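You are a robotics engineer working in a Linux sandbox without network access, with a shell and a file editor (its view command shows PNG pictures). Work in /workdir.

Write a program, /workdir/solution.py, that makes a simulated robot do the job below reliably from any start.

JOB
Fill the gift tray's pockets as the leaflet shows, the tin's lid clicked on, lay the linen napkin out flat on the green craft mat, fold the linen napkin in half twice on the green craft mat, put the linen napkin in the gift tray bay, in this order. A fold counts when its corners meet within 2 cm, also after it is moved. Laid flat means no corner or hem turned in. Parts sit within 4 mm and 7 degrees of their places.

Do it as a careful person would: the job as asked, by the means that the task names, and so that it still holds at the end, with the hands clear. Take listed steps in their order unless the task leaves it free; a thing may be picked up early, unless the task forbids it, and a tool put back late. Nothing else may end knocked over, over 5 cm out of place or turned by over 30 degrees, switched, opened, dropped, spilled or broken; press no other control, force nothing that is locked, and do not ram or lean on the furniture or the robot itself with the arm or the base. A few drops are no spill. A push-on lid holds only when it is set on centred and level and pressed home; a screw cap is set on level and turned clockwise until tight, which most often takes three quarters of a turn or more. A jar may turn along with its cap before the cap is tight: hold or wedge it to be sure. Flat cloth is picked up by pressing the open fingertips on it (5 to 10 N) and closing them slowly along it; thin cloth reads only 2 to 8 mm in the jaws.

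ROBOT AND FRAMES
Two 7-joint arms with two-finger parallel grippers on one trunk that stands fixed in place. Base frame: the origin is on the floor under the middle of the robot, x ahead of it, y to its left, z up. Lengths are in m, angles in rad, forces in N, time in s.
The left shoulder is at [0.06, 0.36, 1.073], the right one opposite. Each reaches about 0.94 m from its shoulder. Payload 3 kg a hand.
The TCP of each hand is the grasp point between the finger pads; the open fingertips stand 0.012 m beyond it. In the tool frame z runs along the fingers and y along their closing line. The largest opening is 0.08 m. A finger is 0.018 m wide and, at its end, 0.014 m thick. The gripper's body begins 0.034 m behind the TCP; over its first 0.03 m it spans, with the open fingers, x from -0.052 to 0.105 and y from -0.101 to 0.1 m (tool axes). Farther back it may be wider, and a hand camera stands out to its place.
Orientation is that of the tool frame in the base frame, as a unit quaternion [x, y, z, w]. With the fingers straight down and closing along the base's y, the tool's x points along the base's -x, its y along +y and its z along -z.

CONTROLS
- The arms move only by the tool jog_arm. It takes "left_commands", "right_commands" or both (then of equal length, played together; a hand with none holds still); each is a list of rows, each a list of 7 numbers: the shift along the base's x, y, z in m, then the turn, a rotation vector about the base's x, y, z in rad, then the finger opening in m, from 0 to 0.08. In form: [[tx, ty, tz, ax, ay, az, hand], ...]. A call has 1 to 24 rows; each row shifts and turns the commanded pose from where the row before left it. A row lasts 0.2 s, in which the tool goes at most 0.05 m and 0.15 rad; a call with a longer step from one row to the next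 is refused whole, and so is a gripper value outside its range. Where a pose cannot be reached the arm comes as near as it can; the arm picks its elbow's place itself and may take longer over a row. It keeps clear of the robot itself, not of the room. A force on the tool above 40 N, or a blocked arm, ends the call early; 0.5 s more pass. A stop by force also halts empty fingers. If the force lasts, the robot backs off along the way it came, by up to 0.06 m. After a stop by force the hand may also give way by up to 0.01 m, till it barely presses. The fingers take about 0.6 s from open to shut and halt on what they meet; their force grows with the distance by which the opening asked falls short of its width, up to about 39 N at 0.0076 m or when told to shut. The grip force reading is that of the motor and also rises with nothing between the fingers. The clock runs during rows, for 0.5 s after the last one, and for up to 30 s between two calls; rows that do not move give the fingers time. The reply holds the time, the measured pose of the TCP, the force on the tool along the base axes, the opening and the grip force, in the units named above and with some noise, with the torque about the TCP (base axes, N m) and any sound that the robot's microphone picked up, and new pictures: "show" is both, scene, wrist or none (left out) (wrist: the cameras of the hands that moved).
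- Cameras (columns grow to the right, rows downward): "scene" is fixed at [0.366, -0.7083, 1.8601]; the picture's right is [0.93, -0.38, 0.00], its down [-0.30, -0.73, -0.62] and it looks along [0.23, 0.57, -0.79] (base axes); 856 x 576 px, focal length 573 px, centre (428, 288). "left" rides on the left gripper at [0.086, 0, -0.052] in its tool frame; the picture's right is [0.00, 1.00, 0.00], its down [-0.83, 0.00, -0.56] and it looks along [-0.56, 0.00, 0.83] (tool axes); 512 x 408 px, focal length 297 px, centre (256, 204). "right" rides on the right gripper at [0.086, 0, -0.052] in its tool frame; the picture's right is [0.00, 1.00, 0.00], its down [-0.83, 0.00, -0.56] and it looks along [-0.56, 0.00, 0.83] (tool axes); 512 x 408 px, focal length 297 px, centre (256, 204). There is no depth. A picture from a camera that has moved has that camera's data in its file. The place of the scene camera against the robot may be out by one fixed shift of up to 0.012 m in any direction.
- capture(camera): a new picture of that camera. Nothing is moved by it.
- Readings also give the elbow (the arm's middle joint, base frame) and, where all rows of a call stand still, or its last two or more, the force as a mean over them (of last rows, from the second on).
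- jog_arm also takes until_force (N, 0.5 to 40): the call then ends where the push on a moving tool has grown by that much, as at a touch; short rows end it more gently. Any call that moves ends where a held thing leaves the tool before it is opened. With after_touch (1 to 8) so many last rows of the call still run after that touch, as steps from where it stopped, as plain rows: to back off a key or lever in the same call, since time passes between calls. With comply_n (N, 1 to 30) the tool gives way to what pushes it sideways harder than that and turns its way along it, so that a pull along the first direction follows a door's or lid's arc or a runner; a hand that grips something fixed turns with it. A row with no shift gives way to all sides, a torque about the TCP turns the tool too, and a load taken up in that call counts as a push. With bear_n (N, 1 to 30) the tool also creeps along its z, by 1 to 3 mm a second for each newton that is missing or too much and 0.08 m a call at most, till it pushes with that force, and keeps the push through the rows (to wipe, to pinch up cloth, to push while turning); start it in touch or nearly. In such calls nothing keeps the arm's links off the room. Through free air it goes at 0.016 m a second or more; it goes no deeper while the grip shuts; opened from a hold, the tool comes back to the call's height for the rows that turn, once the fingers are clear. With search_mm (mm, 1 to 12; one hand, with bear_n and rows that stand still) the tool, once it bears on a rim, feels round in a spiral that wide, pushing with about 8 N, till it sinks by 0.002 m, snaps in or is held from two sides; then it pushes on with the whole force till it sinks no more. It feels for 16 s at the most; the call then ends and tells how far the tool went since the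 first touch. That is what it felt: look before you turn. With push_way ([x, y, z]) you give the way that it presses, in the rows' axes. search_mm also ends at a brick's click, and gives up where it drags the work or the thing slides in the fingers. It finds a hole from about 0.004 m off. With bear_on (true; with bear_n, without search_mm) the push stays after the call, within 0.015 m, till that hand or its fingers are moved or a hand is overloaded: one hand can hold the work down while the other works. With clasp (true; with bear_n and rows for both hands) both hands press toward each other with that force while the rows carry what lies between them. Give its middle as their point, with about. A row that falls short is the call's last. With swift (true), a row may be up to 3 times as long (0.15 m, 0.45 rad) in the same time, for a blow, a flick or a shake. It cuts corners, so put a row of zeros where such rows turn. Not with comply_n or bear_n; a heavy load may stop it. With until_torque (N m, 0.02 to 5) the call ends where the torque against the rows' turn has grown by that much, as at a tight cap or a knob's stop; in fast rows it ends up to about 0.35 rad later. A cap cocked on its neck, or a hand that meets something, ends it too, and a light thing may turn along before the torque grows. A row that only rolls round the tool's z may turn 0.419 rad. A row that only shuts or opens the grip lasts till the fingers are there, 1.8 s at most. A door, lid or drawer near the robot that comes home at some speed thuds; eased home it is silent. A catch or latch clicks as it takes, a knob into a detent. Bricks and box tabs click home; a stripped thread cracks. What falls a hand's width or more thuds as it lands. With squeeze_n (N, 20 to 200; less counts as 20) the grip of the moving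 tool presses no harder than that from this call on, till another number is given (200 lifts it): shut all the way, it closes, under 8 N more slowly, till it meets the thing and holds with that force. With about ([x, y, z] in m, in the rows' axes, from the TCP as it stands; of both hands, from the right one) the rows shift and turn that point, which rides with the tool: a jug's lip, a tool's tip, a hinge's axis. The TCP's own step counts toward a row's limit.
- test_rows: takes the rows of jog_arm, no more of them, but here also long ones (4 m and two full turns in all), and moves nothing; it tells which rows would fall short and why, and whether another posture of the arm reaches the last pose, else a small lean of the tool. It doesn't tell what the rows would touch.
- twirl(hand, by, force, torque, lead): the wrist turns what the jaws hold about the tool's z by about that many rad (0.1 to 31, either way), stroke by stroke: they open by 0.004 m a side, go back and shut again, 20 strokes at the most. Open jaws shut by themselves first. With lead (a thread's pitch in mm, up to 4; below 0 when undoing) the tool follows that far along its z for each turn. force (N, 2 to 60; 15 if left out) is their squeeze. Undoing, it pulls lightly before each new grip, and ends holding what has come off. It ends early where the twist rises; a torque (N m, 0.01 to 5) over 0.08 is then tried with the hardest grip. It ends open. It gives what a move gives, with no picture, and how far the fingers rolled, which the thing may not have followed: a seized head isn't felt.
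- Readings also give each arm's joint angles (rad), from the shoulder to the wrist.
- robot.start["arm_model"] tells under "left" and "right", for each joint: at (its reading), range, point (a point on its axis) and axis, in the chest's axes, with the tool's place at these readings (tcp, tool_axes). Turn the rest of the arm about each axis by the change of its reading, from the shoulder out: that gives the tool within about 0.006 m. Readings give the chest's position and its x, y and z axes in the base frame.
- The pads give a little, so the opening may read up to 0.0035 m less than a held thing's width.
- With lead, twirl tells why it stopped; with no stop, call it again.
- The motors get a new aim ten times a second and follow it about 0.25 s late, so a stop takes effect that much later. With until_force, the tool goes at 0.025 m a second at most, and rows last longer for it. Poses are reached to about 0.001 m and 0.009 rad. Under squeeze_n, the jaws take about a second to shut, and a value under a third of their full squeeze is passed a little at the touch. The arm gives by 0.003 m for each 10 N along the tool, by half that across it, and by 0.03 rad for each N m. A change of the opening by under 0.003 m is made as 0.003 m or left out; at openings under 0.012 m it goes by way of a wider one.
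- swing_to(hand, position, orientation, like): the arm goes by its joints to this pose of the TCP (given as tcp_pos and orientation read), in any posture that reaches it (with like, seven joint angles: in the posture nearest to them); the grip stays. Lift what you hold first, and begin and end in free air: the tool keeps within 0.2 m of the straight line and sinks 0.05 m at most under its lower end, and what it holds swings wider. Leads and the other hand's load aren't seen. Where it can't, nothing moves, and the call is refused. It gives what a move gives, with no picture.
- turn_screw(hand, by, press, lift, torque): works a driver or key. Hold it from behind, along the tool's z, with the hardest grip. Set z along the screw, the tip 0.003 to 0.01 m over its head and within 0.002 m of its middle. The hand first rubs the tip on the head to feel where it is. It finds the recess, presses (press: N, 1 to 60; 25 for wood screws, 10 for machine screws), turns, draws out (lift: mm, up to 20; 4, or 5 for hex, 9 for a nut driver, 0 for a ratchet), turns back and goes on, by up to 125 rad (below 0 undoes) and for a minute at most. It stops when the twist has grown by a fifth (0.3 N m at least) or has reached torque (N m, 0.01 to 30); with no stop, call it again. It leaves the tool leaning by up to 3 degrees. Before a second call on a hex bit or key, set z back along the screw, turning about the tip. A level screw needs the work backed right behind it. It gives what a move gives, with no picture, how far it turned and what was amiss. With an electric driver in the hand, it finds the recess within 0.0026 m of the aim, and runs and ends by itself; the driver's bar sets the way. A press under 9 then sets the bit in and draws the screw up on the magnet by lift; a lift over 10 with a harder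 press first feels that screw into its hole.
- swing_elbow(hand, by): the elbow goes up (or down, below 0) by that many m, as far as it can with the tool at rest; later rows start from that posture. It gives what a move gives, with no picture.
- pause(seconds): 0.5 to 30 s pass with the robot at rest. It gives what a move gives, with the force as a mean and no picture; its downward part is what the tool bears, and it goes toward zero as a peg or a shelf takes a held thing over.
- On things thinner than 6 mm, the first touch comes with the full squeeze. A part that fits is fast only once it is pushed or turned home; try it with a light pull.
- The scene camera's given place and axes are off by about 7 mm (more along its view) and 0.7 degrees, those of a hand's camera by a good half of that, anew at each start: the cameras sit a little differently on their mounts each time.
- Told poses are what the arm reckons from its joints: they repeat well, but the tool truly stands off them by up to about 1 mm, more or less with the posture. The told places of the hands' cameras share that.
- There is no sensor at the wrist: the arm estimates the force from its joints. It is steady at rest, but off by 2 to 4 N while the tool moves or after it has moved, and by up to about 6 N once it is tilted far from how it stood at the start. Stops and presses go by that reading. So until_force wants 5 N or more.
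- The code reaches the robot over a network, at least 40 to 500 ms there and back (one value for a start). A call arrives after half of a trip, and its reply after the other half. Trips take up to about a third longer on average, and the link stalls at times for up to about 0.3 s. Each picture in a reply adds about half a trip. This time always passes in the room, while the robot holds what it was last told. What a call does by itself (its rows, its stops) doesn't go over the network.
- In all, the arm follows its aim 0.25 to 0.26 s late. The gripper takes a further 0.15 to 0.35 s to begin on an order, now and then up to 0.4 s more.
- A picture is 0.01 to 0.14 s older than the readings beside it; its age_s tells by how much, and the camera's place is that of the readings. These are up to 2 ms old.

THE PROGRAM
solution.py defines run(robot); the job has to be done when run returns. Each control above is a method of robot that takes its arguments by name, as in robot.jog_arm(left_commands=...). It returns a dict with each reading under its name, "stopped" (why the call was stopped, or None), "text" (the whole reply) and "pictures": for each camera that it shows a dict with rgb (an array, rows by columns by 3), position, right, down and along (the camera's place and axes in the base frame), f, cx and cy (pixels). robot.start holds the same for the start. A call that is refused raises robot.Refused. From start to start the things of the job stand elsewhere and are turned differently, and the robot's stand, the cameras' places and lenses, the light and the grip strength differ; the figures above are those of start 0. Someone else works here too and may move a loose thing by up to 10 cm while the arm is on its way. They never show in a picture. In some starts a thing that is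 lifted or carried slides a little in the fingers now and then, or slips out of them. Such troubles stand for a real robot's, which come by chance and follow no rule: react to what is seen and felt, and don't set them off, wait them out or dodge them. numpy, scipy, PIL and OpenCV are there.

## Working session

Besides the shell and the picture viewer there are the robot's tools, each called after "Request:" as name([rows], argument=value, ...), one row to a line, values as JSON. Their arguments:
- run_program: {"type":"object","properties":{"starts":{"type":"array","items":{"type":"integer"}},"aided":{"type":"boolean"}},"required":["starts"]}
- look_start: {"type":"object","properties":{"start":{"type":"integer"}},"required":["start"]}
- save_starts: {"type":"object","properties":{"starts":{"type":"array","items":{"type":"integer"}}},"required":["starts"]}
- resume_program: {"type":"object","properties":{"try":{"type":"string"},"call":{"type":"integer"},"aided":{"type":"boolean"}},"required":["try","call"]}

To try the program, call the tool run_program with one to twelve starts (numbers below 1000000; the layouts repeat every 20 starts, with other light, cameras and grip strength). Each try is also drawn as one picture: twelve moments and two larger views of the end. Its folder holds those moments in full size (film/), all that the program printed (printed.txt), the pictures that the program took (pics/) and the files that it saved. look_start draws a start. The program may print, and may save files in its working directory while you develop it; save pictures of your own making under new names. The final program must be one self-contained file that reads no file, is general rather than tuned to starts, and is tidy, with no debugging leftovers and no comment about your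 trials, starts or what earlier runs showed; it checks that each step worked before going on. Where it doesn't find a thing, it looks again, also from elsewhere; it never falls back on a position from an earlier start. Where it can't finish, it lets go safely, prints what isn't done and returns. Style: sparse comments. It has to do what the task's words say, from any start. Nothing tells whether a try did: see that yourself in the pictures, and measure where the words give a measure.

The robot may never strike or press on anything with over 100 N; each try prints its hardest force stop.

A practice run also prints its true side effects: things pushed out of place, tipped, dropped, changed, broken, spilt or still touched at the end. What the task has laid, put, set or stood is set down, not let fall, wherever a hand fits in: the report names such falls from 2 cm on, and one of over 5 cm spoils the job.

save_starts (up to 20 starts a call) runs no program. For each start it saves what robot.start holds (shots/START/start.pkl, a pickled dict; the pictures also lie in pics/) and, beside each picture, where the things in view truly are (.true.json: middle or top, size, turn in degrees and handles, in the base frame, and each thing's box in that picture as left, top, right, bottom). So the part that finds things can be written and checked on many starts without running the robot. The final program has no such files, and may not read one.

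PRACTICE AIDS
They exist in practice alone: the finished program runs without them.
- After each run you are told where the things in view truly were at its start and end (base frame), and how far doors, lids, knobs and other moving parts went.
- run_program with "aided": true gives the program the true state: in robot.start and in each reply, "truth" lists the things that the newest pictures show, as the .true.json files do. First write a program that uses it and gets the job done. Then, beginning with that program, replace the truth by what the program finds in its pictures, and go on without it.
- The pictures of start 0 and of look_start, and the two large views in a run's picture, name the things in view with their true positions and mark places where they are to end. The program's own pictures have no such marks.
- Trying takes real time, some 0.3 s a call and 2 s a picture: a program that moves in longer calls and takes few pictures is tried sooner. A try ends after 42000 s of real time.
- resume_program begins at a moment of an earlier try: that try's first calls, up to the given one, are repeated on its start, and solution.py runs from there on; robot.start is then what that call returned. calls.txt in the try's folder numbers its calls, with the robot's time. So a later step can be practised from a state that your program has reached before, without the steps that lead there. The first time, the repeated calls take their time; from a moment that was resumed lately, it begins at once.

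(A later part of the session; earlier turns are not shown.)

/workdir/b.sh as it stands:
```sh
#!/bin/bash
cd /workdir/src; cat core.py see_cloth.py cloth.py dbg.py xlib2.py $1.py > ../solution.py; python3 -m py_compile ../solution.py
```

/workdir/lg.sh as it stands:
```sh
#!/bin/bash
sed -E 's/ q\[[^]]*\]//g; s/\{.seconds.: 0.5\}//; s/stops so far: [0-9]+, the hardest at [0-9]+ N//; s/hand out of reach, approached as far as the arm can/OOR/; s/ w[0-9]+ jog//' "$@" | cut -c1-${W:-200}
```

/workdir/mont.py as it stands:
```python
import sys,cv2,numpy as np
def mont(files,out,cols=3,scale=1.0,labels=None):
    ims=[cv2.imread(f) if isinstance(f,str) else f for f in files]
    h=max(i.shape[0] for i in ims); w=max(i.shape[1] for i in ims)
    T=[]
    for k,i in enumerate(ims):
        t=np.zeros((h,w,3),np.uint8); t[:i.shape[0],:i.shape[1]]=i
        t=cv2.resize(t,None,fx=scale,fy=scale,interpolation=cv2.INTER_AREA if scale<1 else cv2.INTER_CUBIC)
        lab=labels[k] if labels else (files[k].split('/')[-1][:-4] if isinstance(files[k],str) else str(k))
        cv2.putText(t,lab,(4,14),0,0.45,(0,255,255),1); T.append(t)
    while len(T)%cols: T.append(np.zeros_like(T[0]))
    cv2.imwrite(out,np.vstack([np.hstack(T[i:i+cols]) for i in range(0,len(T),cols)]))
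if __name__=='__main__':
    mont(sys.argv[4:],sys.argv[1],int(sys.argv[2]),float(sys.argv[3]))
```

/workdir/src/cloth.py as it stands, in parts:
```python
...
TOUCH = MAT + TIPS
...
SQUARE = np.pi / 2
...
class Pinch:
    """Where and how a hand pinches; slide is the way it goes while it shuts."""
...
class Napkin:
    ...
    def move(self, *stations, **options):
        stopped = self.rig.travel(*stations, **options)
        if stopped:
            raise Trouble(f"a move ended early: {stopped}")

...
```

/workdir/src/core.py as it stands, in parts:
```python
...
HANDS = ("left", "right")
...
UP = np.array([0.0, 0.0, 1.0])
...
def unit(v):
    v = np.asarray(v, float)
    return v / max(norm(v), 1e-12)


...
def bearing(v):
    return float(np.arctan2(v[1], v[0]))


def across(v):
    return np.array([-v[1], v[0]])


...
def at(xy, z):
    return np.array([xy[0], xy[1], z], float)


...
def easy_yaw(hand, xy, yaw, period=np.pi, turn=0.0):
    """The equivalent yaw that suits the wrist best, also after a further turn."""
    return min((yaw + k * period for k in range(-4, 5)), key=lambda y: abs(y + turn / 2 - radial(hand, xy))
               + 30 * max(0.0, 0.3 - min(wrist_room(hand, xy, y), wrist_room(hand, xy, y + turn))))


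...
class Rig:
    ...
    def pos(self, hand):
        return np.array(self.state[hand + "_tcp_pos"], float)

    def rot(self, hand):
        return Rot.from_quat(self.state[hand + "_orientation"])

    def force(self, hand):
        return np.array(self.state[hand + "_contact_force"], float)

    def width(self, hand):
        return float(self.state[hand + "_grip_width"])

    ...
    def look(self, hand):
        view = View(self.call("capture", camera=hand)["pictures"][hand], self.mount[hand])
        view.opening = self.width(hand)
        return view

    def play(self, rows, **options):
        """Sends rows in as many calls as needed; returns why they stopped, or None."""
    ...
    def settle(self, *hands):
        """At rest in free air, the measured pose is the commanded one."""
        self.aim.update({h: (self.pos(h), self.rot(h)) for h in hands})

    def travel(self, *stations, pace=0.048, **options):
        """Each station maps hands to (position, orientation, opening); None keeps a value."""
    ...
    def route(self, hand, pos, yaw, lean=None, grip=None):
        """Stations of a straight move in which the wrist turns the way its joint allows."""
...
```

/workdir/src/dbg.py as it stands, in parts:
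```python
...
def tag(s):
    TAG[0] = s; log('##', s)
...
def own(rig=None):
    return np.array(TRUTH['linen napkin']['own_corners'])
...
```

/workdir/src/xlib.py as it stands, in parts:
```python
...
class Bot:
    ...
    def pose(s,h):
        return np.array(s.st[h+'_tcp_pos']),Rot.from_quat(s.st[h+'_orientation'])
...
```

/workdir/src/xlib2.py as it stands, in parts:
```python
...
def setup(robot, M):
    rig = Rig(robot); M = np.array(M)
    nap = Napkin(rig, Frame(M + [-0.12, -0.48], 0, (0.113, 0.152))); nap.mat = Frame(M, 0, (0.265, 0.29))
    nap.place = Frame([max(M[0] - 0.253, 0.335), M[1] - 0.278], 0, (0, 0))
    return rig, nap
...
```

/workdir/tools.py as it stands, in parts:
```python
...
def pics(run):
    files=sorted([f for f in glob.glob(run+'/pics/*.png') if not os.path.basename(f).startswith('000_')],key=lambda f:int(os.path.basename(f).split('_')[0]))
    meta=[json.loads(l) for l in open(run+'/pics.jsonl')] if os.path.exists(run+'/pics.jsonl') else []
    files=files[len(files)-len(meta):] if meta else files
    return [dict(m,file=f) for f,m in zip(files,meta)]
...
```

Request:
resume_program(try="012_start9", call=45, aided=true)

```text
start 9: the program ran to its end; ended at 214 s after 43 calls; force stops 0; side effects: none; picture: runs/016_start9/film.png
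truly, at the start (base frame, m): votive cup middle [0.63, -0.471, 0.757], turned 68.0 degrees; candle tin middle [0.646, -0.353, 0.76], turned 168.0 degrees; sealed scent vial middle [0.698, -0.198, 0.771], turned -1.0 degrees; matchbox middle [0.352, -0.392, 0.758], turned 131.0 degrees; votive candle middle [0.627, -0.232, 0.765], turned -11.0 degrees; tin lid middle [0.474, -0.409, 0.746], turned 142.0 degrees; linen napkin middle [0.676, -0.064, 0.762], its own corners [[0.632, -0.162, 0.745], [0.74, -0.106, 0.741], [0.739, -0.085, 0.75], [0.579, 0.001, 0.756]], 22% lying open; green craft mat top [0.585, 0.35, 0.742], turned -90.0 degrees; gift tray bay top [0.465, -0.093, 0.745], turned -90.0 degrees; wooden gift tray middle [0.465, -0.13, 0.754], turned -90.0 degrees; gift set leaflet middle [0.826, -0.31, 0.883], turned -90.0 degrees
truly, at the end (base frame, m): votive cup middle [0.63, -0.471, 0.757], turned 68.0 degrees; candle tin middle [0.646, -0.353, 0.76], turned 168.0 degrees; sealed scent vial middle [0.698, -0.198, 0.771], turned -1.0 degrees; matchbox middle [0.352, -0.392, 0.758], turned 131.0 degrees; votive candle middle [0.627, -0.232, 0.765], turned -11.0 degrees; tin lid middle [0.474, -0.409, 0.746], turned 142.0 degrees; linen napkin middle [0.579, 0.247, 0.745], its own corners [[0.716, 0.416, 0.743], [0.725, 0.088, 0.744], [0.451, 0.077, 0.743], [0.445, 0.41, 0.748]], 83% lying open; green craft mat top [0.585, 0.35, 0.742], turned -90.0 degrees; gift tray bay top [0.465, -0.093, 0.745], turned -90.0 degrees; wooden gift tray middle [0.465, -0.13, 0.754], turned -90.0 degrees; folded yellow t-shirt middle [0.46, 0.757, 0.75], turned -91.0 degrees; folded yellow t-shirt middle [0.461, 0.765, 0.771], turned -89.0 degrees; rumpled yellow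 t-shirt middle [0.731, 0.787, 0.772], its own corners (two of the hem, then the upper outer ends) [[0.67, 0.785, 0.742], [0.719, 0.777, 0.742], [0.763, 0.687, 0.741], [0.683, 0.862, 0.743]], the middle of its top edge [0.827, 0.776, 0.742], 21% lying open
fast [0.0023, 0.002] L [ 23 -15] R [ 18 -15] after [9 4 6 4]
rows [0.0023, 0.0023] L [ 22 -10] R [ 21 -13] after [16  0 11 10]
fast [0.0023, 0.0023] L [  6 -14] R [ 24 -10] after [ 4 -5  0 11]
rows [0.0017, 0.002] L [ 4 -5] R [ 74 -20] after [ 3  0 67 -4]
fast [0.0023, 0.0023] L [ -1 -14] R [  0 -17] after [-3 -4  0  7]
rows [0.0023, 0.002] L [  0 -17] R [ -4 -17] after [ 0  0 -3 -1]
squeeze [0.0023, 0.002] L [  1 -18] R [ -2 -16] after [1 1 0 5]
squeeze [0.0023, 0.0023] L [ 19 -18] R [ -7 -14] after [18 -6 -7 -8]
```

Request:
resume_program(try="012_start9", call=45, aided=true)

```text
start 9: the program ran to its end; ended at 146 s after 26 calls; force stops 0; side effects: none; picture: runs/017_start9/film.png
truly, at the start (base frame, m): votive cup middle [0.63, -0.471, 0.757], turned 68.0 degrees; candle tin middle [0.646, -0.353, 0.76], turned 168.0 degrees; sealed scent vial middle [0.698, -0.198, 0.771], turned -1.0 degrees; matchbox middle [0.352, -0.392, 0.758], turned 131.0 degrees; votive candle middle [0.627, -0.232, 0.765], turned -11.0 degrees; tin lid middle [0.474, -0.409, 0.746], turned 142.0 degrees; linen napkin middle [0.676, -0.064, 0.762], its own corners [[0.632, -0.162, 0.745], [0.74, -0.106, 0.741], [0.739, -0.085, 0.75], [0.579, 0.001, 0.756]], 22% lying open; green craft mat top [0.585, 0.35, 0.742], turned -90.0 degrees; gift tray bay top [0.465, -0.093, 0.745], turned -90.0 degrees; wooden gift tray middle [0.465, -0.13, 0.754], turned -90.0 degrees; gift set leaflet middle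 [0.826, -0.31, 0.883], turned -90.0 degrees
truly, at the end (base frame, m): votive cup middle [0.63, -0.471, 0.757], turned 68.0 degrees; candle tin middle [0.646, -0.353, 0.76], turned 168.0 degrees; sealed scent vial middle [0.698, -0.198, 0.771], turned -1.0 degrees; matchbox middle [0.352, -0.392, 0.758], turned 131.0 degrees; votive candle middle [0.627, -0.232, 0.765], turned -11.0 degrees; tin lid middle [0.474, -0.409, 0.746], turned 142.0 degrees; linen napkin middle [0.541, 0.209, 0.743], its own corners [[0.463, 0.382, 0.744], [0.452, 0.053, 0.745], [0.689, 0.033, 0.742], [0.705, 0.365, 0.743]], 85% lying open; green craft mat top [0.585, 0.35, 0.742], turned -90.0 degrees; gift tray bay top [0.465, -0.093, 0.745], turned -90.0 degrees; blue flower glass middle [0.565, -0.625, 0.77], turned -90.0 degrees; wooden gift tray middle [0.465, -0.13, 0.754], turned -90.0 degrees; blue flower glass middle [0.655, -0.625, 0.77], turned -90.0 degrees; blue flower glass middle [0.625, -0.705, 0.77], turned -90.0 degrees
[0.0023, 0.002]
0.84 [236, 266, 323, 333, 394, 431] top 0.017 18
0.85 [235, 266, 323, 333, 395, 429] top 0.017 22
0.85 [237, 242, 329, 332, 401, 415] top 0.015 26
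```

```bash
cd /workdir; python3 tools.py '016*,017*' all 7 0.55
```

```text
(no output)
```

View /workdir/v/a.png

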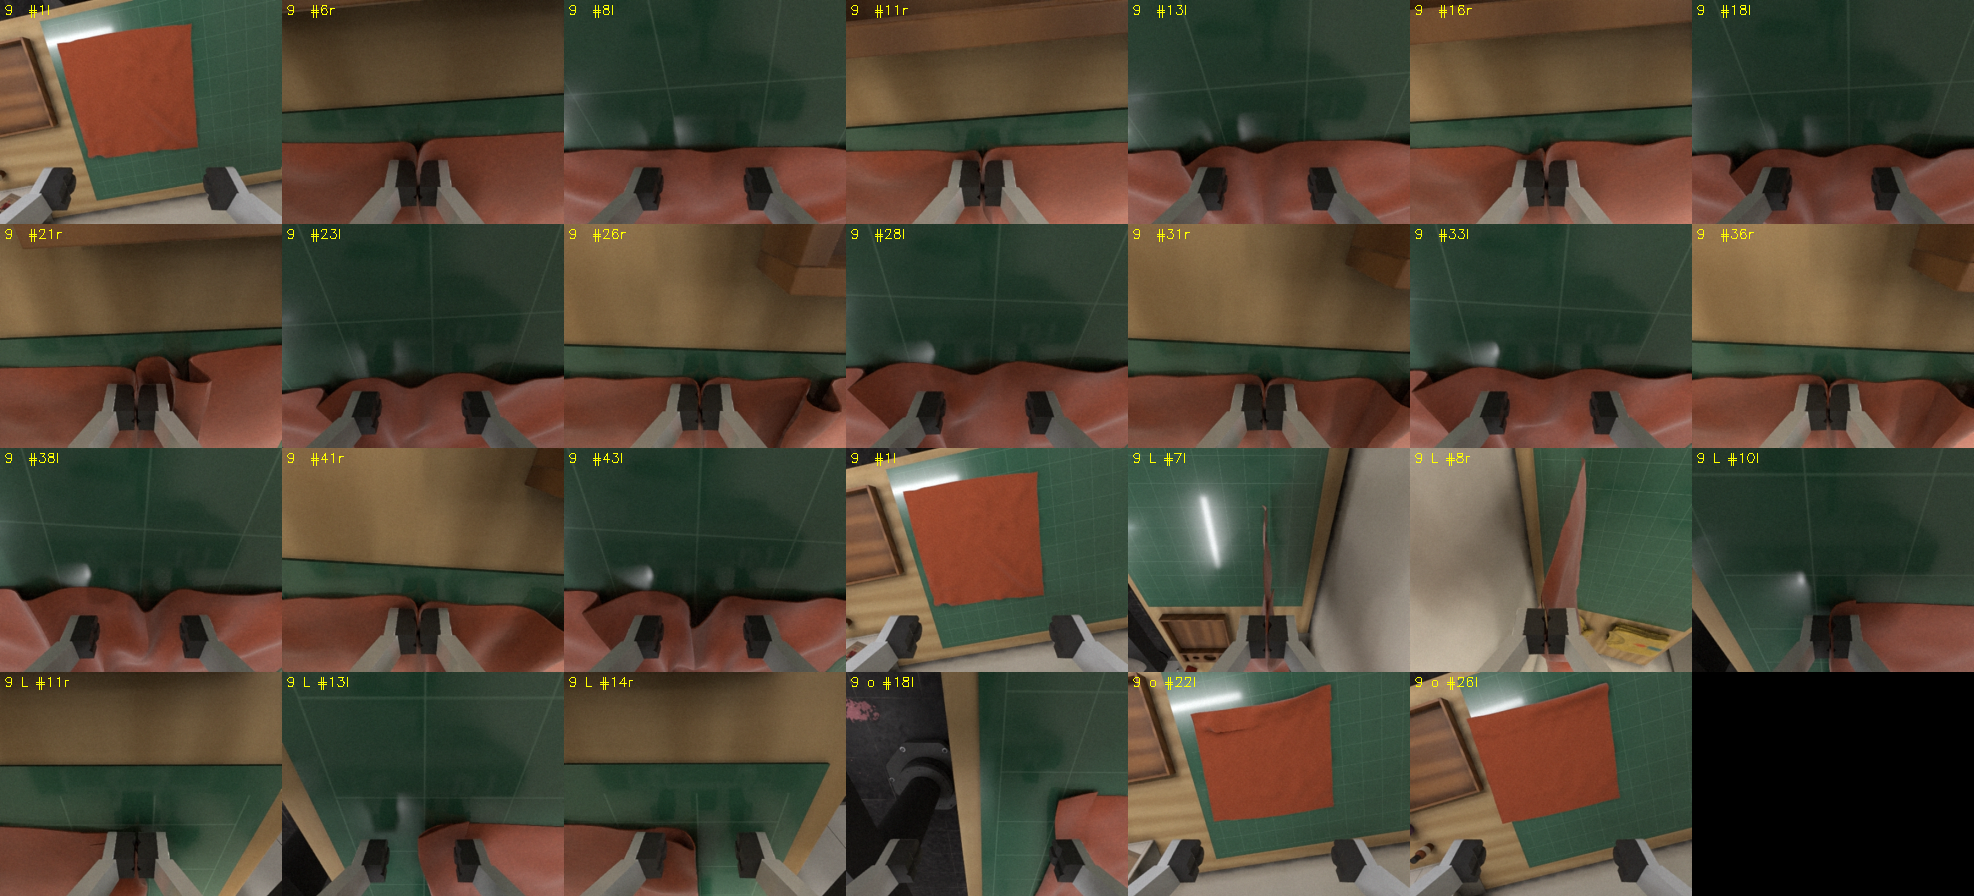

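```bash
cd /workdir; W=230 ./lg.sh runs/016_start9/log.txt | sed -n 1,24p; W=260 ./lg.sh runs/017_start9/log.txt | tail -22; python3 - <<'EOF'
from tools import *
P=pics('runs/017_start9'); 
mont([p['file'] for p in P if p['call'] in (10,11,13,14,22,26)],'v/a.png',3,1.2)
EOF
```

```text
1 pic left [[0.726, 0.399, 0.743], [0.7, 0.088, 0.743], [0.376, 0.085, 0.743], [0.398, 0.418, 0.748]] 0.95 0.758
2 t93.3  L [0.549, 0.397, 0.7929] F[-0.2, -0.1, -0.1] g0.0499 0.1N
3 t97.5  R [0.5264, 0.0979, 0.7924] F[-1.3, 0.2, 0.3] g0.0497 0.0N
4 t99.4  L [0.5486, 0.3969, 0.7675] F[0.2, -0.6, 0.1] g0.0499 0.0N R [0.5257, 0.0983, 0.7665] F[0.6, 0.4, 0.0] g0.0497 0.0N
5 t106.2  L [0.5501, 0.3976, 0.7556] F[-0.6, -0.9, 3.9] g0.0023 6.0N R [0.5275, 0.1004, 0.7559] F[1.0, -0.8, 3.8] g0.002 41.7N
6 pic right [[0.711, 0.403, 0.744], [0.683, 0.071, 0.744], [0.394, 0.083, 0.743], [0.421, 0.417, 0.748]] 0.88 0.762
7 t113.1  L [0.5488, 0.398, 0.7665] F[-0.6, -1.0, -0.6] g0.0502 0.1N R [0.5269, 0.0994, 0.7674] F[-1.0, 0.0, -1.0] g0.0501 0.0N
8 pic left [[0.731, 0.399, 0.743], [0.703, 0.073, 0.745], [0.383, 0.086, 0.743], [0.407, 0.417, 0.748]] 0.96 0.753
9 t114.7  L [0.5603, 0.3962, 0.7667] F[-0.8, 0.8, -0.1] g0.0502 0.0N R [0.5356, 0.0923, 0.7675] F[-0.2, -0.2, -0.4] g0.0501 0.1N
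10 t123.9  L [0.5606, 0.3974, 0.7556] F[-1.4, -0.8, 4.6] g0.0023 9.0N R [0.5369, 0.0924, 0.756] F[-1.2, 0.6, 7.0] g0.0023 6.2N
11 pic right [[0.721, 0.401, 0.743], [0.689, 0.07, 0.744], [0.404, 0.083, 0.743], [0.43, 0.418, 0.748]] 0.88 0.761
12 t127.2  L [0.5602, 0.3972, 0.7674] F[0.2, -0.4, -1.1] g0.0501 0.0N R [0.5365, 0.0924, 0.7667] F[0.2, 0.9, -0.1] g0.0497 0.1N
13 pic left [[0.731, 0.405, 0.743], [0.714, 0.077, 0.744], [0.395, 0.087, 0.743], [0.424, 0.417, 0.748]] 0.95 0.757
14 t128.8  L [0.5728, 0.3996, 0.7679] F[-1.1, 0.0, -0.7] g0.0501 0.2N R [0.5521, 0.0943, 0.7673] F[-1.1, -0.2, 0.0] g0.0497 0.0N
15 t135.5  L [0.5732, 0.3994, 0.7555] F[0.1, -0.8, 5.5] g0.0023 8.4N R [0.5516, 0.0945, 0.756] F[-1.2, -0.9, 5.6] g0.0023 5.8N
16 pic right [[0.717, 0.409, 0.743], [0.703, 0.075, 0.744], [0.419, 0.078, 0.743], [0.43, 0.413, 0.748]] 0.87 0.759
17 t138.5  L [0.5728, 0.3996, 0.7664] F[0.9, -1.1, 0.3] g0.0497 0.1N R [0.5512, 0.0945, 0.7669] F[0.1, 0.7, -0.9] g0.0497 0.0N
18 pic left [[0.726, 0.413, 0.743], [0.726, 0.082, 0.744], [0.396, 0.087, 0.743], [0.428, 0.416, 0.748]] 0.95 0.758
19 t140.1  L [0.5758, 0.403, 0.767] F[0.2, -1.7, 0.5] g0.0497 0.1N R [0.5614, 0.0965, 0.7675] F[-0.2, 0.9, 0.2] g0.0497 0.0N
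20 t154.6  L [0.5774, 0.4026, 0.7554] F[-0.3, 0.0, 5.2] g0.0017 42.1N R [0.5617, 0.0975, 0.7559] F[-0.6, -0.4, 5.8] g0.002 41.9N
21 pic right [[0.72, 0.41, 0.744], [0.705, 0.076, 0.743], [0.469, 0.063, 0.743], [0.431, 0.395, 0.748]] 0.81 0.761
22 t157.7  L [0.5763, 0.4026, 0.7668] F[-1.0, -0.4, 0.4] g0.0501 0.0N R [0.5615, 0.097, 0.7674] F[-0.1, 0.7, 0.1] g0.0501 0.0N
23 pic left [[0.726, 0.412, 0.743], [0.722, 0.083, 0.744], [0.463, 0.066, 0.743], [0.431, 0.396, 0.748]] 0.84 0.773
24 t159.4  L [0.5839, 0.3916, 0.7673] F[0.0, -0.9, 0.7] g0.0501 0.1N R [0.5958, 0.0863, 0.7673] F[0.3, 0.5, 0.9] g0.0501 0.1N
10 pic left [[0.41, 0.432, 0.743], [0.425, 0.116, 0.744], [0.663, 0.084, 0.743], [0.679, 0.417, 0.743]] 0.83 0.766
11 pic right [[0.41, 0.432, 0.743], [0.425, 0.116, 0.744], [0.663, 0.084, 0.743], [0.679, 0.417, 0.743]] 0.84 0.766
12 t118.5  L [0.3831, 0.4206, 0.764] F[1.0, -1.3, -0.1] g0.0403 0.0N R [0.3834, 0.1024, 0.7648] F[0.2, 0.4, 0.0] g0.04 0.1N
13 pic left [[0.412, 0.434, 0.745], [0.429, 0.114, 0.744], [0.661, 0.085, 0.743], [0.675, 0.418, 0.743]] 0.84 0.759
14 pic right [[0.412, 0.434, 0.745], [0.429, 0.114, 0.744], [0.661, 0.085, 0.743], [0.675, 0.418, 0.743]] 0.84 0.759
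15 t122.1  L [0.3234, 0.4209, 0.7922] F[-0.1, -0.8, -1.2] g0.0403 0.1N R [0.3233, 0.1024, 0.8163] F[-0.5, 0.3, -1.0] g0.04 0.0N left OOR: row 5 (row 5: joint 4 at its end (1 is at the shoulder); short by 0.024 m and 0.0 rad)
FELL SHORT left [0.323  0.4211 0.864 ]
16 t125.7  R [0.3994, -0.43, 1.0001] F[1.0, 0.3, 0.0] g0.04 0.1N
## o
17 t127.1  L [0.3241, 0.4204, 0.7931] F[-0.5, -0.3, -0.7] g0.08 0.1N left OOR: row 1 (row 1: the arm would meet the robot's body; short by 0.037 m and 0.14 rad)
FELL SHORT left [0.505  0.262  1.0837]
18 pic left [[0.409, 0.435, 0.744], [0.426, 0.112, 0.745], [0.661, 0.085, 0.743], [0.675, 0.418, 0.743]] 0.84 0.759
19 t130.8  L [0.6485, 0.2513, 0.793] F[0.7, -0.5, -0.4] g0.0699 0.1N
20 t134.3  L [0.7177, 0.2514, 0.8021] F[0.2, -0.9, 0.5] g0.0699 0.0N
## o
21 t136.5  L [0.6098, 0.2627, 1.0832] F[-0.7, -0.7, -0.5] g0.08 0.1N
22 pic left [[0.476, 0.434, 0.744], [0.494, 0.111, 0.745], [0.728, 0.086, 0.743], [0.742, 0.419, 0.743]] 0.85 0.759
23 t139.4  L [0.5148, 0.1386, 0.7939] F[0.2, 0.6, 0.9] g0.0204 0.1N
24 t143.0  L [0.4732, 0.083, 0.8035] F[0.3, 0.1, -0.7] g0.0204 0.1N
## o
25 t145.7  L [0.577, 0.2087, 1.0844] F[-0.3, -1.0, 0.6] g0.0798 0.0N
26 pic left [[0.463, 0.382, 0.744], [0.452, 0.053, 0.745], [0.689, 0.033, 0.742], [0.705, 0.365, 0.743]] 0.85 0.757
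```

View /workdir/v/a.png

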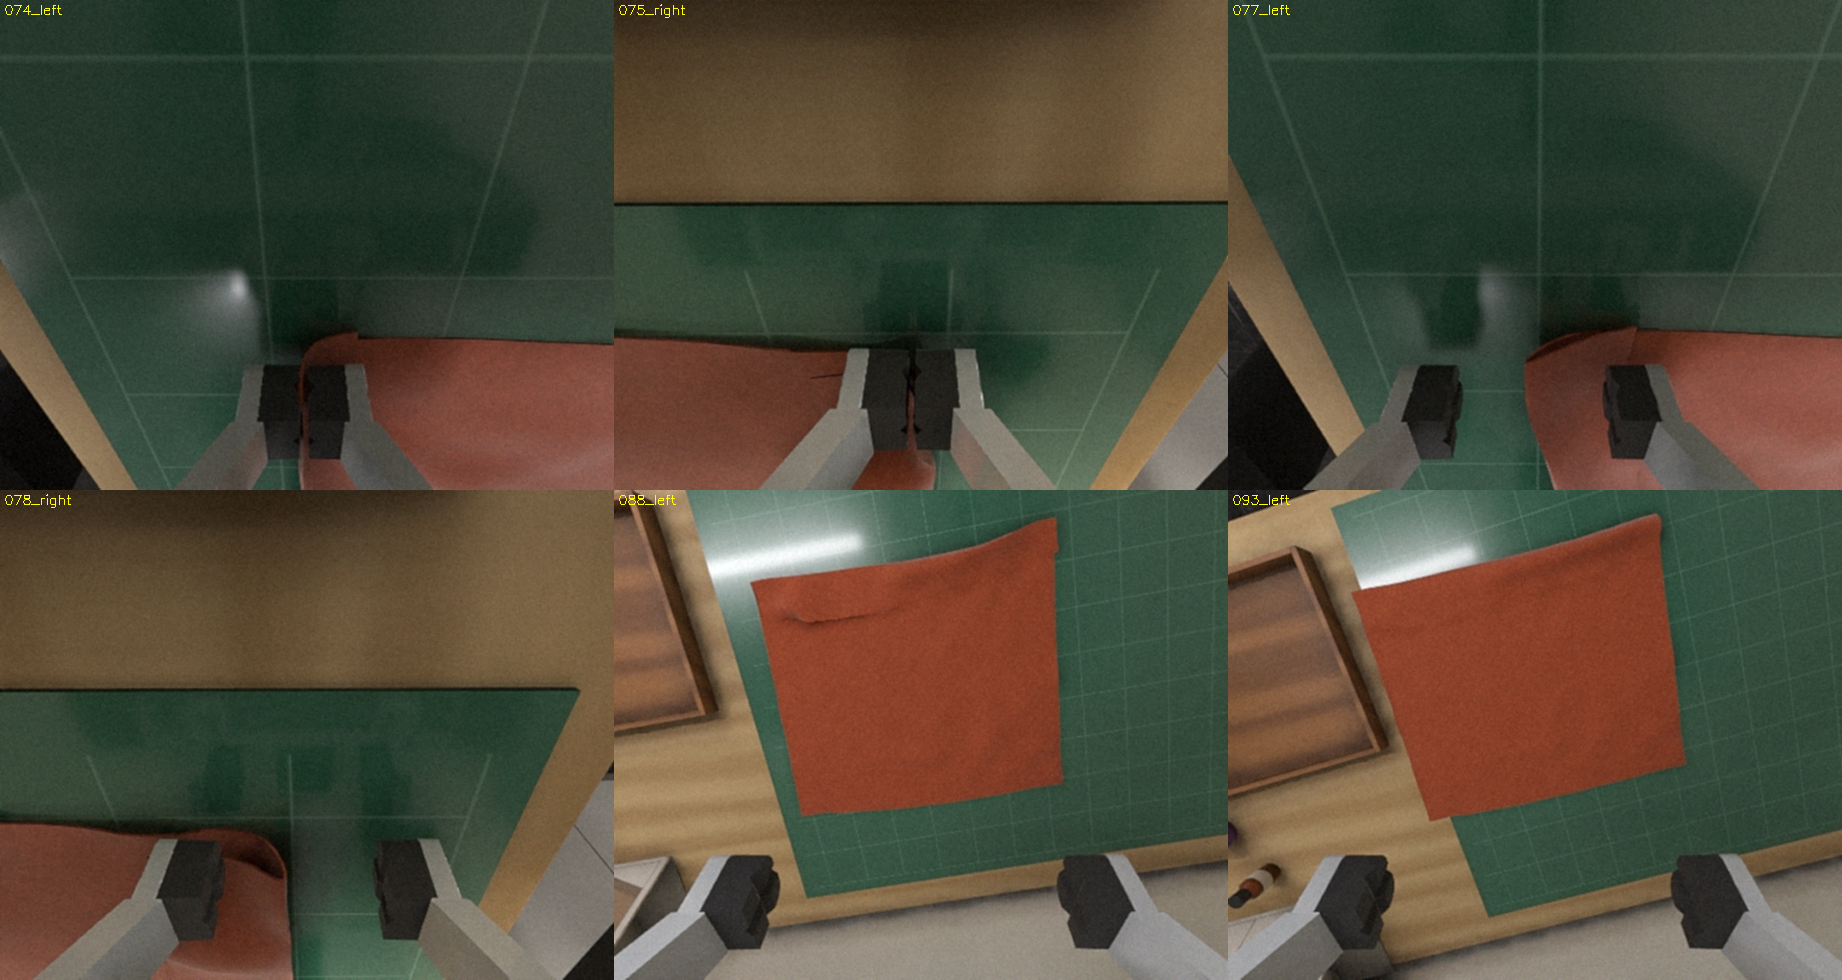

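```bash
cd /workdir; cat >> src/xlib2.py <<'EOF'
def above(nap, P):
    for p in P: nap.move(*nap.rig.route(p.hand, p.pose[0] + UP * 0.04, p.yaw, p.pose[2], p.opening))
def drag(nap, xy, shift, yaw, opening=0.06, hand='left'):
    rig = nap.rig; p = Pinch(hand, xy, easy_yaw(hand, xy, yaw), opening); above(nap, [p]); a, b = p.pose[0], p.pose[0] + at(shift, 0)
    rig.travel({hand: (a + UP * 0.006,), 'pace': 0.02}, {hand: (a,), 'pace': 0.003}, {hand: (b,), 'pace': 0.015}, {hand: (b + UP * 0.05,), 'pace': 0.025})
EOF
cat > src/x14.py <<'EOF'
@guarded
def run(robot):
    rig, nap = setup(robot, (0.585, 0.35)); h = 'left'
    xy = np.array([0.495, 0.135]); p = Pinch(h, xy, easy_yaw(h, xy, SQUARE), 0.02); above(nap, [p])
    bare = at([0.57, 0.135], p.pose[0][2])
    rig.travel({h: (bare + UP * 0.012,)}, {h: (bare,), 'pace': 0.004}); print('bare', rig.pos(h)[2] - TOUCH, rig.force(h)[2])
    rig.travel({h: (bare + UP * 0.03,)}, {h: (at(xy, TOUCH + 0.02),)}); rig.look(h)
    for k, z in enumerate([0.006, 0.0045, 0.0037, 0.003, 0.0025, 0.002, 0.001, -0.0007]):
        c = own()[:, :2]; xy = (c[1] + c[2]) / 2 + [-0.03, 0.04]; d = np.array([0.0, -0.012]) if k < 6 else np.array([0.012, 0])
        rig.travel({h: (at(xy, TOUCH + 0.012),)}, {h: (at(xy, TOUCH + z),), 'pace': 0.004}); z0 = rig.pos(h)[2] - TOUCH
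        rig.travel({h: (at(xy + d, TOUCH + z),), 'pace': 0.004}); z1 = rig.pos(h)[2] - TOUCH
        rig.travel({h: (at(xy + d, TOUCH + 0.03),)}); rig.look(h)
        print(z, round(z0, 4), round(z1, 4), np.int32(np.round(1e3 * (own()[:, :2] - c)))[[0, 1, 3, 2]].tolist())
EOF
./b.sh x14
```

```text
(no output)
```

Request:
resume_program(try="013_start9", call=23, aided=true)

```text
start 9: the program ran to its end; ended at 44 s after 1 calls; force stops 0; side effects: gift napkin is still touched; picture: runs/018_start9/film.png
truly, at the start (base frame, m): votive cup middle [0.63, -0.471, 0.757], turned 68.0 degrees; candle tin middle [0.646, -0.353, 0.76], turned 168.0 degrees; sealed scent vial middle [0.698, -0.198, 0.771], turned -1.0 degrees; matchbox middle [0.352, -0.392, 0.758], turned 131.0 degrees; votive candle middle [0.627, -0.232, 0.765], turned -11.0 degrees; tin lid middle [0.474, -0.409, 0.746], turned 142.0 degrees; linen napkin middle [0.676, -0.064, 0.762], its own corners [[0.632, -0.162, 0.745], [0.74, -0.106, 0.741], [0.739, -0.085, 0.75], [0.579, 0.001, 0.756]], 22% lying open; green craft mat top [0.585, 0.35, 0.742], turned -90.0 degrees; gift tray bay top [0.465, -0.093, 0.745], turned -90.0 degrees; wooden gift tray middle [0.465, -0.13, 0.754], turned -90.0 degrees; gift set leaflet middle [0.826, -0.31, 0.883], turned -90.0 degrees
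truly, at the end (base frame, m): votive cup middle [0.63, -0.471, 0.757], turned 68.0 degrees; candle tin middle [0.646, -0.353, 0.76], turned 168.0 degrees; sealed scent vial middle [0.698, -0.198, 0.771], turned -1.0 degrees; matchbox middle [0.352, -0.392, 0.758], turned 131.0 degrees; votive candle middle [0.627, -0.232, 0.765], turned -11.0 degrees; tin lid middle [0.474, -0.409, 0.746], turned 142.0 degrees; linen napkin middle [0.58, 0.415, 0.769], its own corners [[0.593, 0.329, 0.744], [0.49, 0.312, 0.773], [0.557, 0.488, 0.761], [0.596, 0.433, 0.762]], 20% lying open; green craft mat top [0.585, 0.35, 0.742], turned -90.0 degrees; gift tray bay top [0.465, -0.093, 0.745], turned -90.0 degrees; folded yellow t-shirt middle [0.461, 0.765, 0.771], turned -89.0 degrees; rumpled yellow t-shirt middle [0.731, 0.787, 0.772], its own corners (two of the hem, then the upper outer ends) [[0.67, 0.785, 0.742], [0.719, 0.777, 0.742], [0.763, 0.687, 0.741], [0.683, 0.862, 0.743]], the middle of its top edge [0.827, 0.776, 0.742], 21% lying open
 a move ended early: fell short
```

```bash
cd /workdir; head -30 runs/013_start9/calls.txt | tail -12; wc -l runs/013_start9/calls.txt; python3 tools.py '018*' all 5 0.7
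```

```text
19 34.8 s jog_arm
20 36.6 s jog_arm
21 38.8 s jog_arm
22 40.2 s jog_arm
23 40.5 s capture
24 45.1 s jog_arm
25 45.4 s capture
26 49.7 s jog_arm
27 52.1 s jog_arm
28 54.1 s jog_arm
29 54.4 s capture
30 58.7 s jog_arm
87 runs/013_start9/calls.txtTraceback (most recent call last):
  File "/workdir/tools.py", line 25, in <module>
    sheet(runs,None if sys.argv[2]=='all' else sys.argv[2].split(','),'v/a.png',int(sys.argv[3]),float(sys.argv[4]))
    ~~~~~^^^^^^^^^^^^^^^^^^^^^^^^^^^^^^^^^^^^^^^^^^^^^^^^^^^^^^^^^^^^^^^^^^^^^^^^^^^^^^^^^^^^^^^^^^^^^^^^^^^^^^^^^^^
  File "/workdir/tools.py", line 22, in sheet
    mont(F,out,cols or 6,scale,L)
    ~~~~^^^^^^^^^^^^^^^^^^^^^^^^^
  File "/workdir/mont.py", line 4, in mont
    h=max(i.shape[0] for i in ims); w=max(i.shape[1] for i in ims)
ValueError: max() iterable argument is empty
```

Request:
resume_program(try="013_start9", call=68, aided=true)

```text
start 9: the program ran to its end; ended at 173 s after 36 calls; force stops 0; side effects: none; picture: runs/019_start9/film.png
truly, at the start (base frame, m): votive cup middle [0.63, -0.471, 0.757], turned 68.0 degrees; candle tin middle [0.646, -0.353, 0.76], turned 168.0 degrees; sealed scent vial middle [0.698, -0.198, 0.771], turned -1.0 degrees; matchbox middle [0.352, -0.392, 0.758], turned 131.0 degrees; votive candle middle [0.627, -0.232, 0.765], turned -11.0 degrees; tin lid middle [0.474, -0.409, 0.746], turned 142.0 degrees; linen napkin middle [0.676, -0.064, 0.762], its own corners [[0.632, -0.162, 0.745], [0.74, -0.106, 0.741], [0.739, -0.085, 0.75], [0.579, 0.001, 0.756]], 22% lying open; green craft mat top [0.585, 0.35, 0.742], turned -90.0 degrees; gift tray bay top [0.465, -0.093, 0.745], turned -90.0 degrees; wooden gift tray middle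 [0.465, -0.13, 0.754], turned -90.0 degrees; gift set leaflet middle [0.826, -0.31, 0.883], turned -90.0 degrees
truly, at the end (base frame, m): votive cup middle [0.63, -0.471, 0.757], turned 68.0 degrees; candle tin middle [0.646, -0.353, 0.76], turned 168.0 degrees; sealed scent vial middle [0.698, -0.198, 0.771], turned -1.0 degrees; matchbox middle [0.352, -0.392, 0.758], turned 131.0 degrees; votive candle middle [0.627, -0.232, 0.765], turned -11.0 degrees; tin lid middle [0.474, -0.409, 0.746], turned 142.0 degrees; linen napkin middle [0.477, 0.229, 0.744], its own corners [[0.557, 0.403, 0.743], [0.558, 0.068, 0.743], [0.542, 0.053, 0.744], [0.552, 0.389, 0.743]], 51% lying open; gift tray bay top [0.465, -0.093, 0.745], turned -90.0 degrees; wooden gift tray middle [0.465, -0.13, 0.754], turned -90.0 degrees; blue flower glass middle [0.565, -0.625, 0.77], turned -90.0 degrees; blue flower glass middle [0.655, -0.625, 0.77], turned -90.0 degrees; blue flower glass middle [0.625, -0.705, 0.77], turned -90.0 degrees
bare 0.00039999999999995595 4.6
0.006 0.0058 0.0059 [[0, 0], [1, 0], [0, 0], [1, 0]]
0.0045 0.0036 0.0039 [[0, 0], [0, 0], [0, 0], [0, 0]]
0.0037 0.003 0.0033 [[0, 0], [0, 0], [0, 0], [0, 0]]
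0.003 0.0024 0.0029 [[5, -9], [0, -9], [5, -9], [-2, -9]]
0.0025 0.0022 0.0024 [[6, -13], [-1, -13], [5, -12], [-2, -12]]
0.002 0.0024 0.0024 [[3, -10], [-1, -10], [3, -11], [0, -10]]
0.001 0.0022 0.0021 [[-1, 0], [12, 0], [-1, 0], [12, -1]]
-0.0007 0.002 0.002 [[-1, 1], [13, 0], [0, 1], [14, 0]]
```

```bash
cd /workdir; python3 tools.py '019*' all 5 0.7
```

```text
(no output)
```

```bash
cd /workdir; cat > src/x15.py <<'EOF'
def nip(nap, P, step=0.006):
    rig = nap.rig; bite = P[0].opening
    rig.travel({p.hand: (p.pose[0] + UP * 0.012, p.pose[1], p.opening) for p in P} | {'pace': 0.03}); rig.settle(*[p.hand for p in P])
    R = {}; openings = [*np.arange(bite - step, 0.012, -step), 0.0, 0.0, 0.0]
    for p in P:
        d = p.pose[0] - rig.pos(p.hand); w = (p.pose[1] * rig.rot(p.hand).inv()).as_rotvec()
        R[p.hand] = [[*(d * t), *(w * t), bite] for t in (0.4, 0.3, 0.2, 0.1)] + [[*(p.slide / len(openings)), 0, 0, 0, 0.02 * (-1) ** i, o] for i, o in enumerate(openings)]
        rig.grip[p.hand] = 0.0
    rig.play(R)
@guarded
def run(robot):
    rig, nap = setup(robot, (0.585, 0.35)); rig.look('left')
    for k, (bite, lap) in enumerate([(0.035, 0.008), (0.028, 0.008), (0.036, -0.006), (0.022, 0.008), (0.03, 0.003), (0.03, -0.006)]):
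        c = own()[:, :2]; line = unit(c[3] - c[2]); e = -across(line); tag(f'{bite}/{lap}')
        P = [Pinch(h, t + e * (lap + bite / 2) + s * line * 0.008, easy_yaw(h, t, bearing(s * line), 2 * np.pi), bite, e * 0.4 * bite * (1 if lap > 0 else -1)) for h, t, s in (('left', c[3], -1), ('right', c[2], 1))]
        if k == 0: above(nap, P)
        nip(nap, P); base = {h: rig.pos(h) for h in HANDS}
        rig.travel({h: (base[h] + at(e * 0.012, 0.045),) for h in HANDS} | {'pace': 0.015}); W = [rig.width(h) for h in HANDS]; [rig.look(h) for h in HANDS]
        rig.travel({h: (base[h] + UP * 0.012,) for h in HANDS} | {'pace': 0.015}, {h: (base[h] + at(-e * 0.008, 0.012), None, 0.03) for h in HANDS} | {'rows': 3}, {h: (base[h] + at(-e * 0.008, 0.04),) for h in HANDS} | {'pace': 0.015})
        [rig.look(h) for h in HANDS]; d = own()[:, :2] - c
        print(bite, lap, W, np.int32(1e3 * d[[3, 2, 0, 1]] @ e), np.int32(1e3 * d[[3, 2]] @ line))
EOF
./b.sh x15
```

```text
(no output)
```

Request:
resume_program(try="012_start9", call=45, aided=true)

```text
start 9: the program ran to its end; ended at 158 s after 51 calls; force stops 0; side effects: none; picture: runs/020_start9/film.png
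truly, at the start (base frame, m): votive cup middle [0.63, -0.471, 0.757], turned 68.0 degrees; candle tin middle [0.646, -0.353, 0.76], turned 168.0 degrees; sealed scent vial middle [0.698, -0.198, 0.771], turned -1.0 degrees; matchbox middle [0.352, -0.392, 0.758], turned 131.0 degrees; votive candle middle [0.627, -0.232, 0.765], turned -11.0 degrees; tin lid middle [0.474, -0.409, 0.746], turned 142.0 degrees; linen napkin middle [0.676, -0.064, 0.762], its own corners [[0.632, -0.162, 0.745], [0.74, -0.106, 0.741], [0.739, -0.085, 0.75], [0.579, 0.001, 0.756]], 22% lying open; green craft mat top [0.585, 0.35, 0.742], turned -90.0 degrees; gift tray bay top [0.465, -0.093, 0.745], turned -90.0 degrees; wooden gift tray middle [0.465, -0.13, 0.754], turned -90.0 degrees; gift set leaflet middle [0.826, -0.31, 0.883], turned -90.0 degrees
truly, at the end (base frame, m): votive cup middle [0.63, -0.471, 0.757], turned 68.0 degrees; candle tin middle [0.646, -0.353, 0.76], turned 168.0 degrees; sealed scent vial middle [0.698, -0.198, 0.771], turned -1.0 degrees; matchbox middle [0.352, -0.392, 0.758], turned 131.0 degrees; votive candle middle [0.627, -0.232, 0.765], turned -11.0 degrees; tin lid middle [0.474, -0.409, 0.746], turned 142.0 degrees; linen napkin middle [0.495, 0.261, 0.743], its own corners [[0.683, 0.405, 0.743], [0.634, 0.077, 0.744], [0.309, 0.124, 0.741], [0.36, 0.435, 0.746]], 98% lying open; green craft mat top [0.585, 0.35, 0.742], turned -90.0 degrees; gift tray bay top [0.465, -0.093, 0.745], turned -90.0 degrees; wooden gift tray middle [0.465, -0.13, 0.754], turned -90.0 degrees; folded yellow t-shirt middle [0.46, 0.757, 0.75], turned -91.0 degrees; folded yellow t-shirt middle [0.461, 0.765, 0.771], turned -89.0 degrees
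0.035 0.008 [0.0016, 0.0] [6 0 0 0] [0 8]
0.028 0.008 [0.0016, 0.0] [ 0 -5 -2 -5] [-3  4]
0.036 -0.006 [0.002, 0.0014] [-29 -23 -22 -28] [ 1 -1]
0.022 0.008 [0.0078, 0.0] [ 0 -5  1  0] [2 5]
0.03 0.003 [0.002, 0.0006] [ 3 -7  0 -4] [5 9]
0.03 -0.006 [0.0016, 0.0] [-19 -27 -19 -27] [6 5]
```

```bash
cd /workdir; python3 - <<'EOF'
from tools import *
P=pics('runs/020_start9')[1:]
mont([cv2.imread(p['file'])[150:,60:450] for p in P],'v/a.png',4,1.0,[f"{p['tag']} #{p['call']}{p['cam'][0]}" for p in P])
EOF
```

```text
(no output)
```

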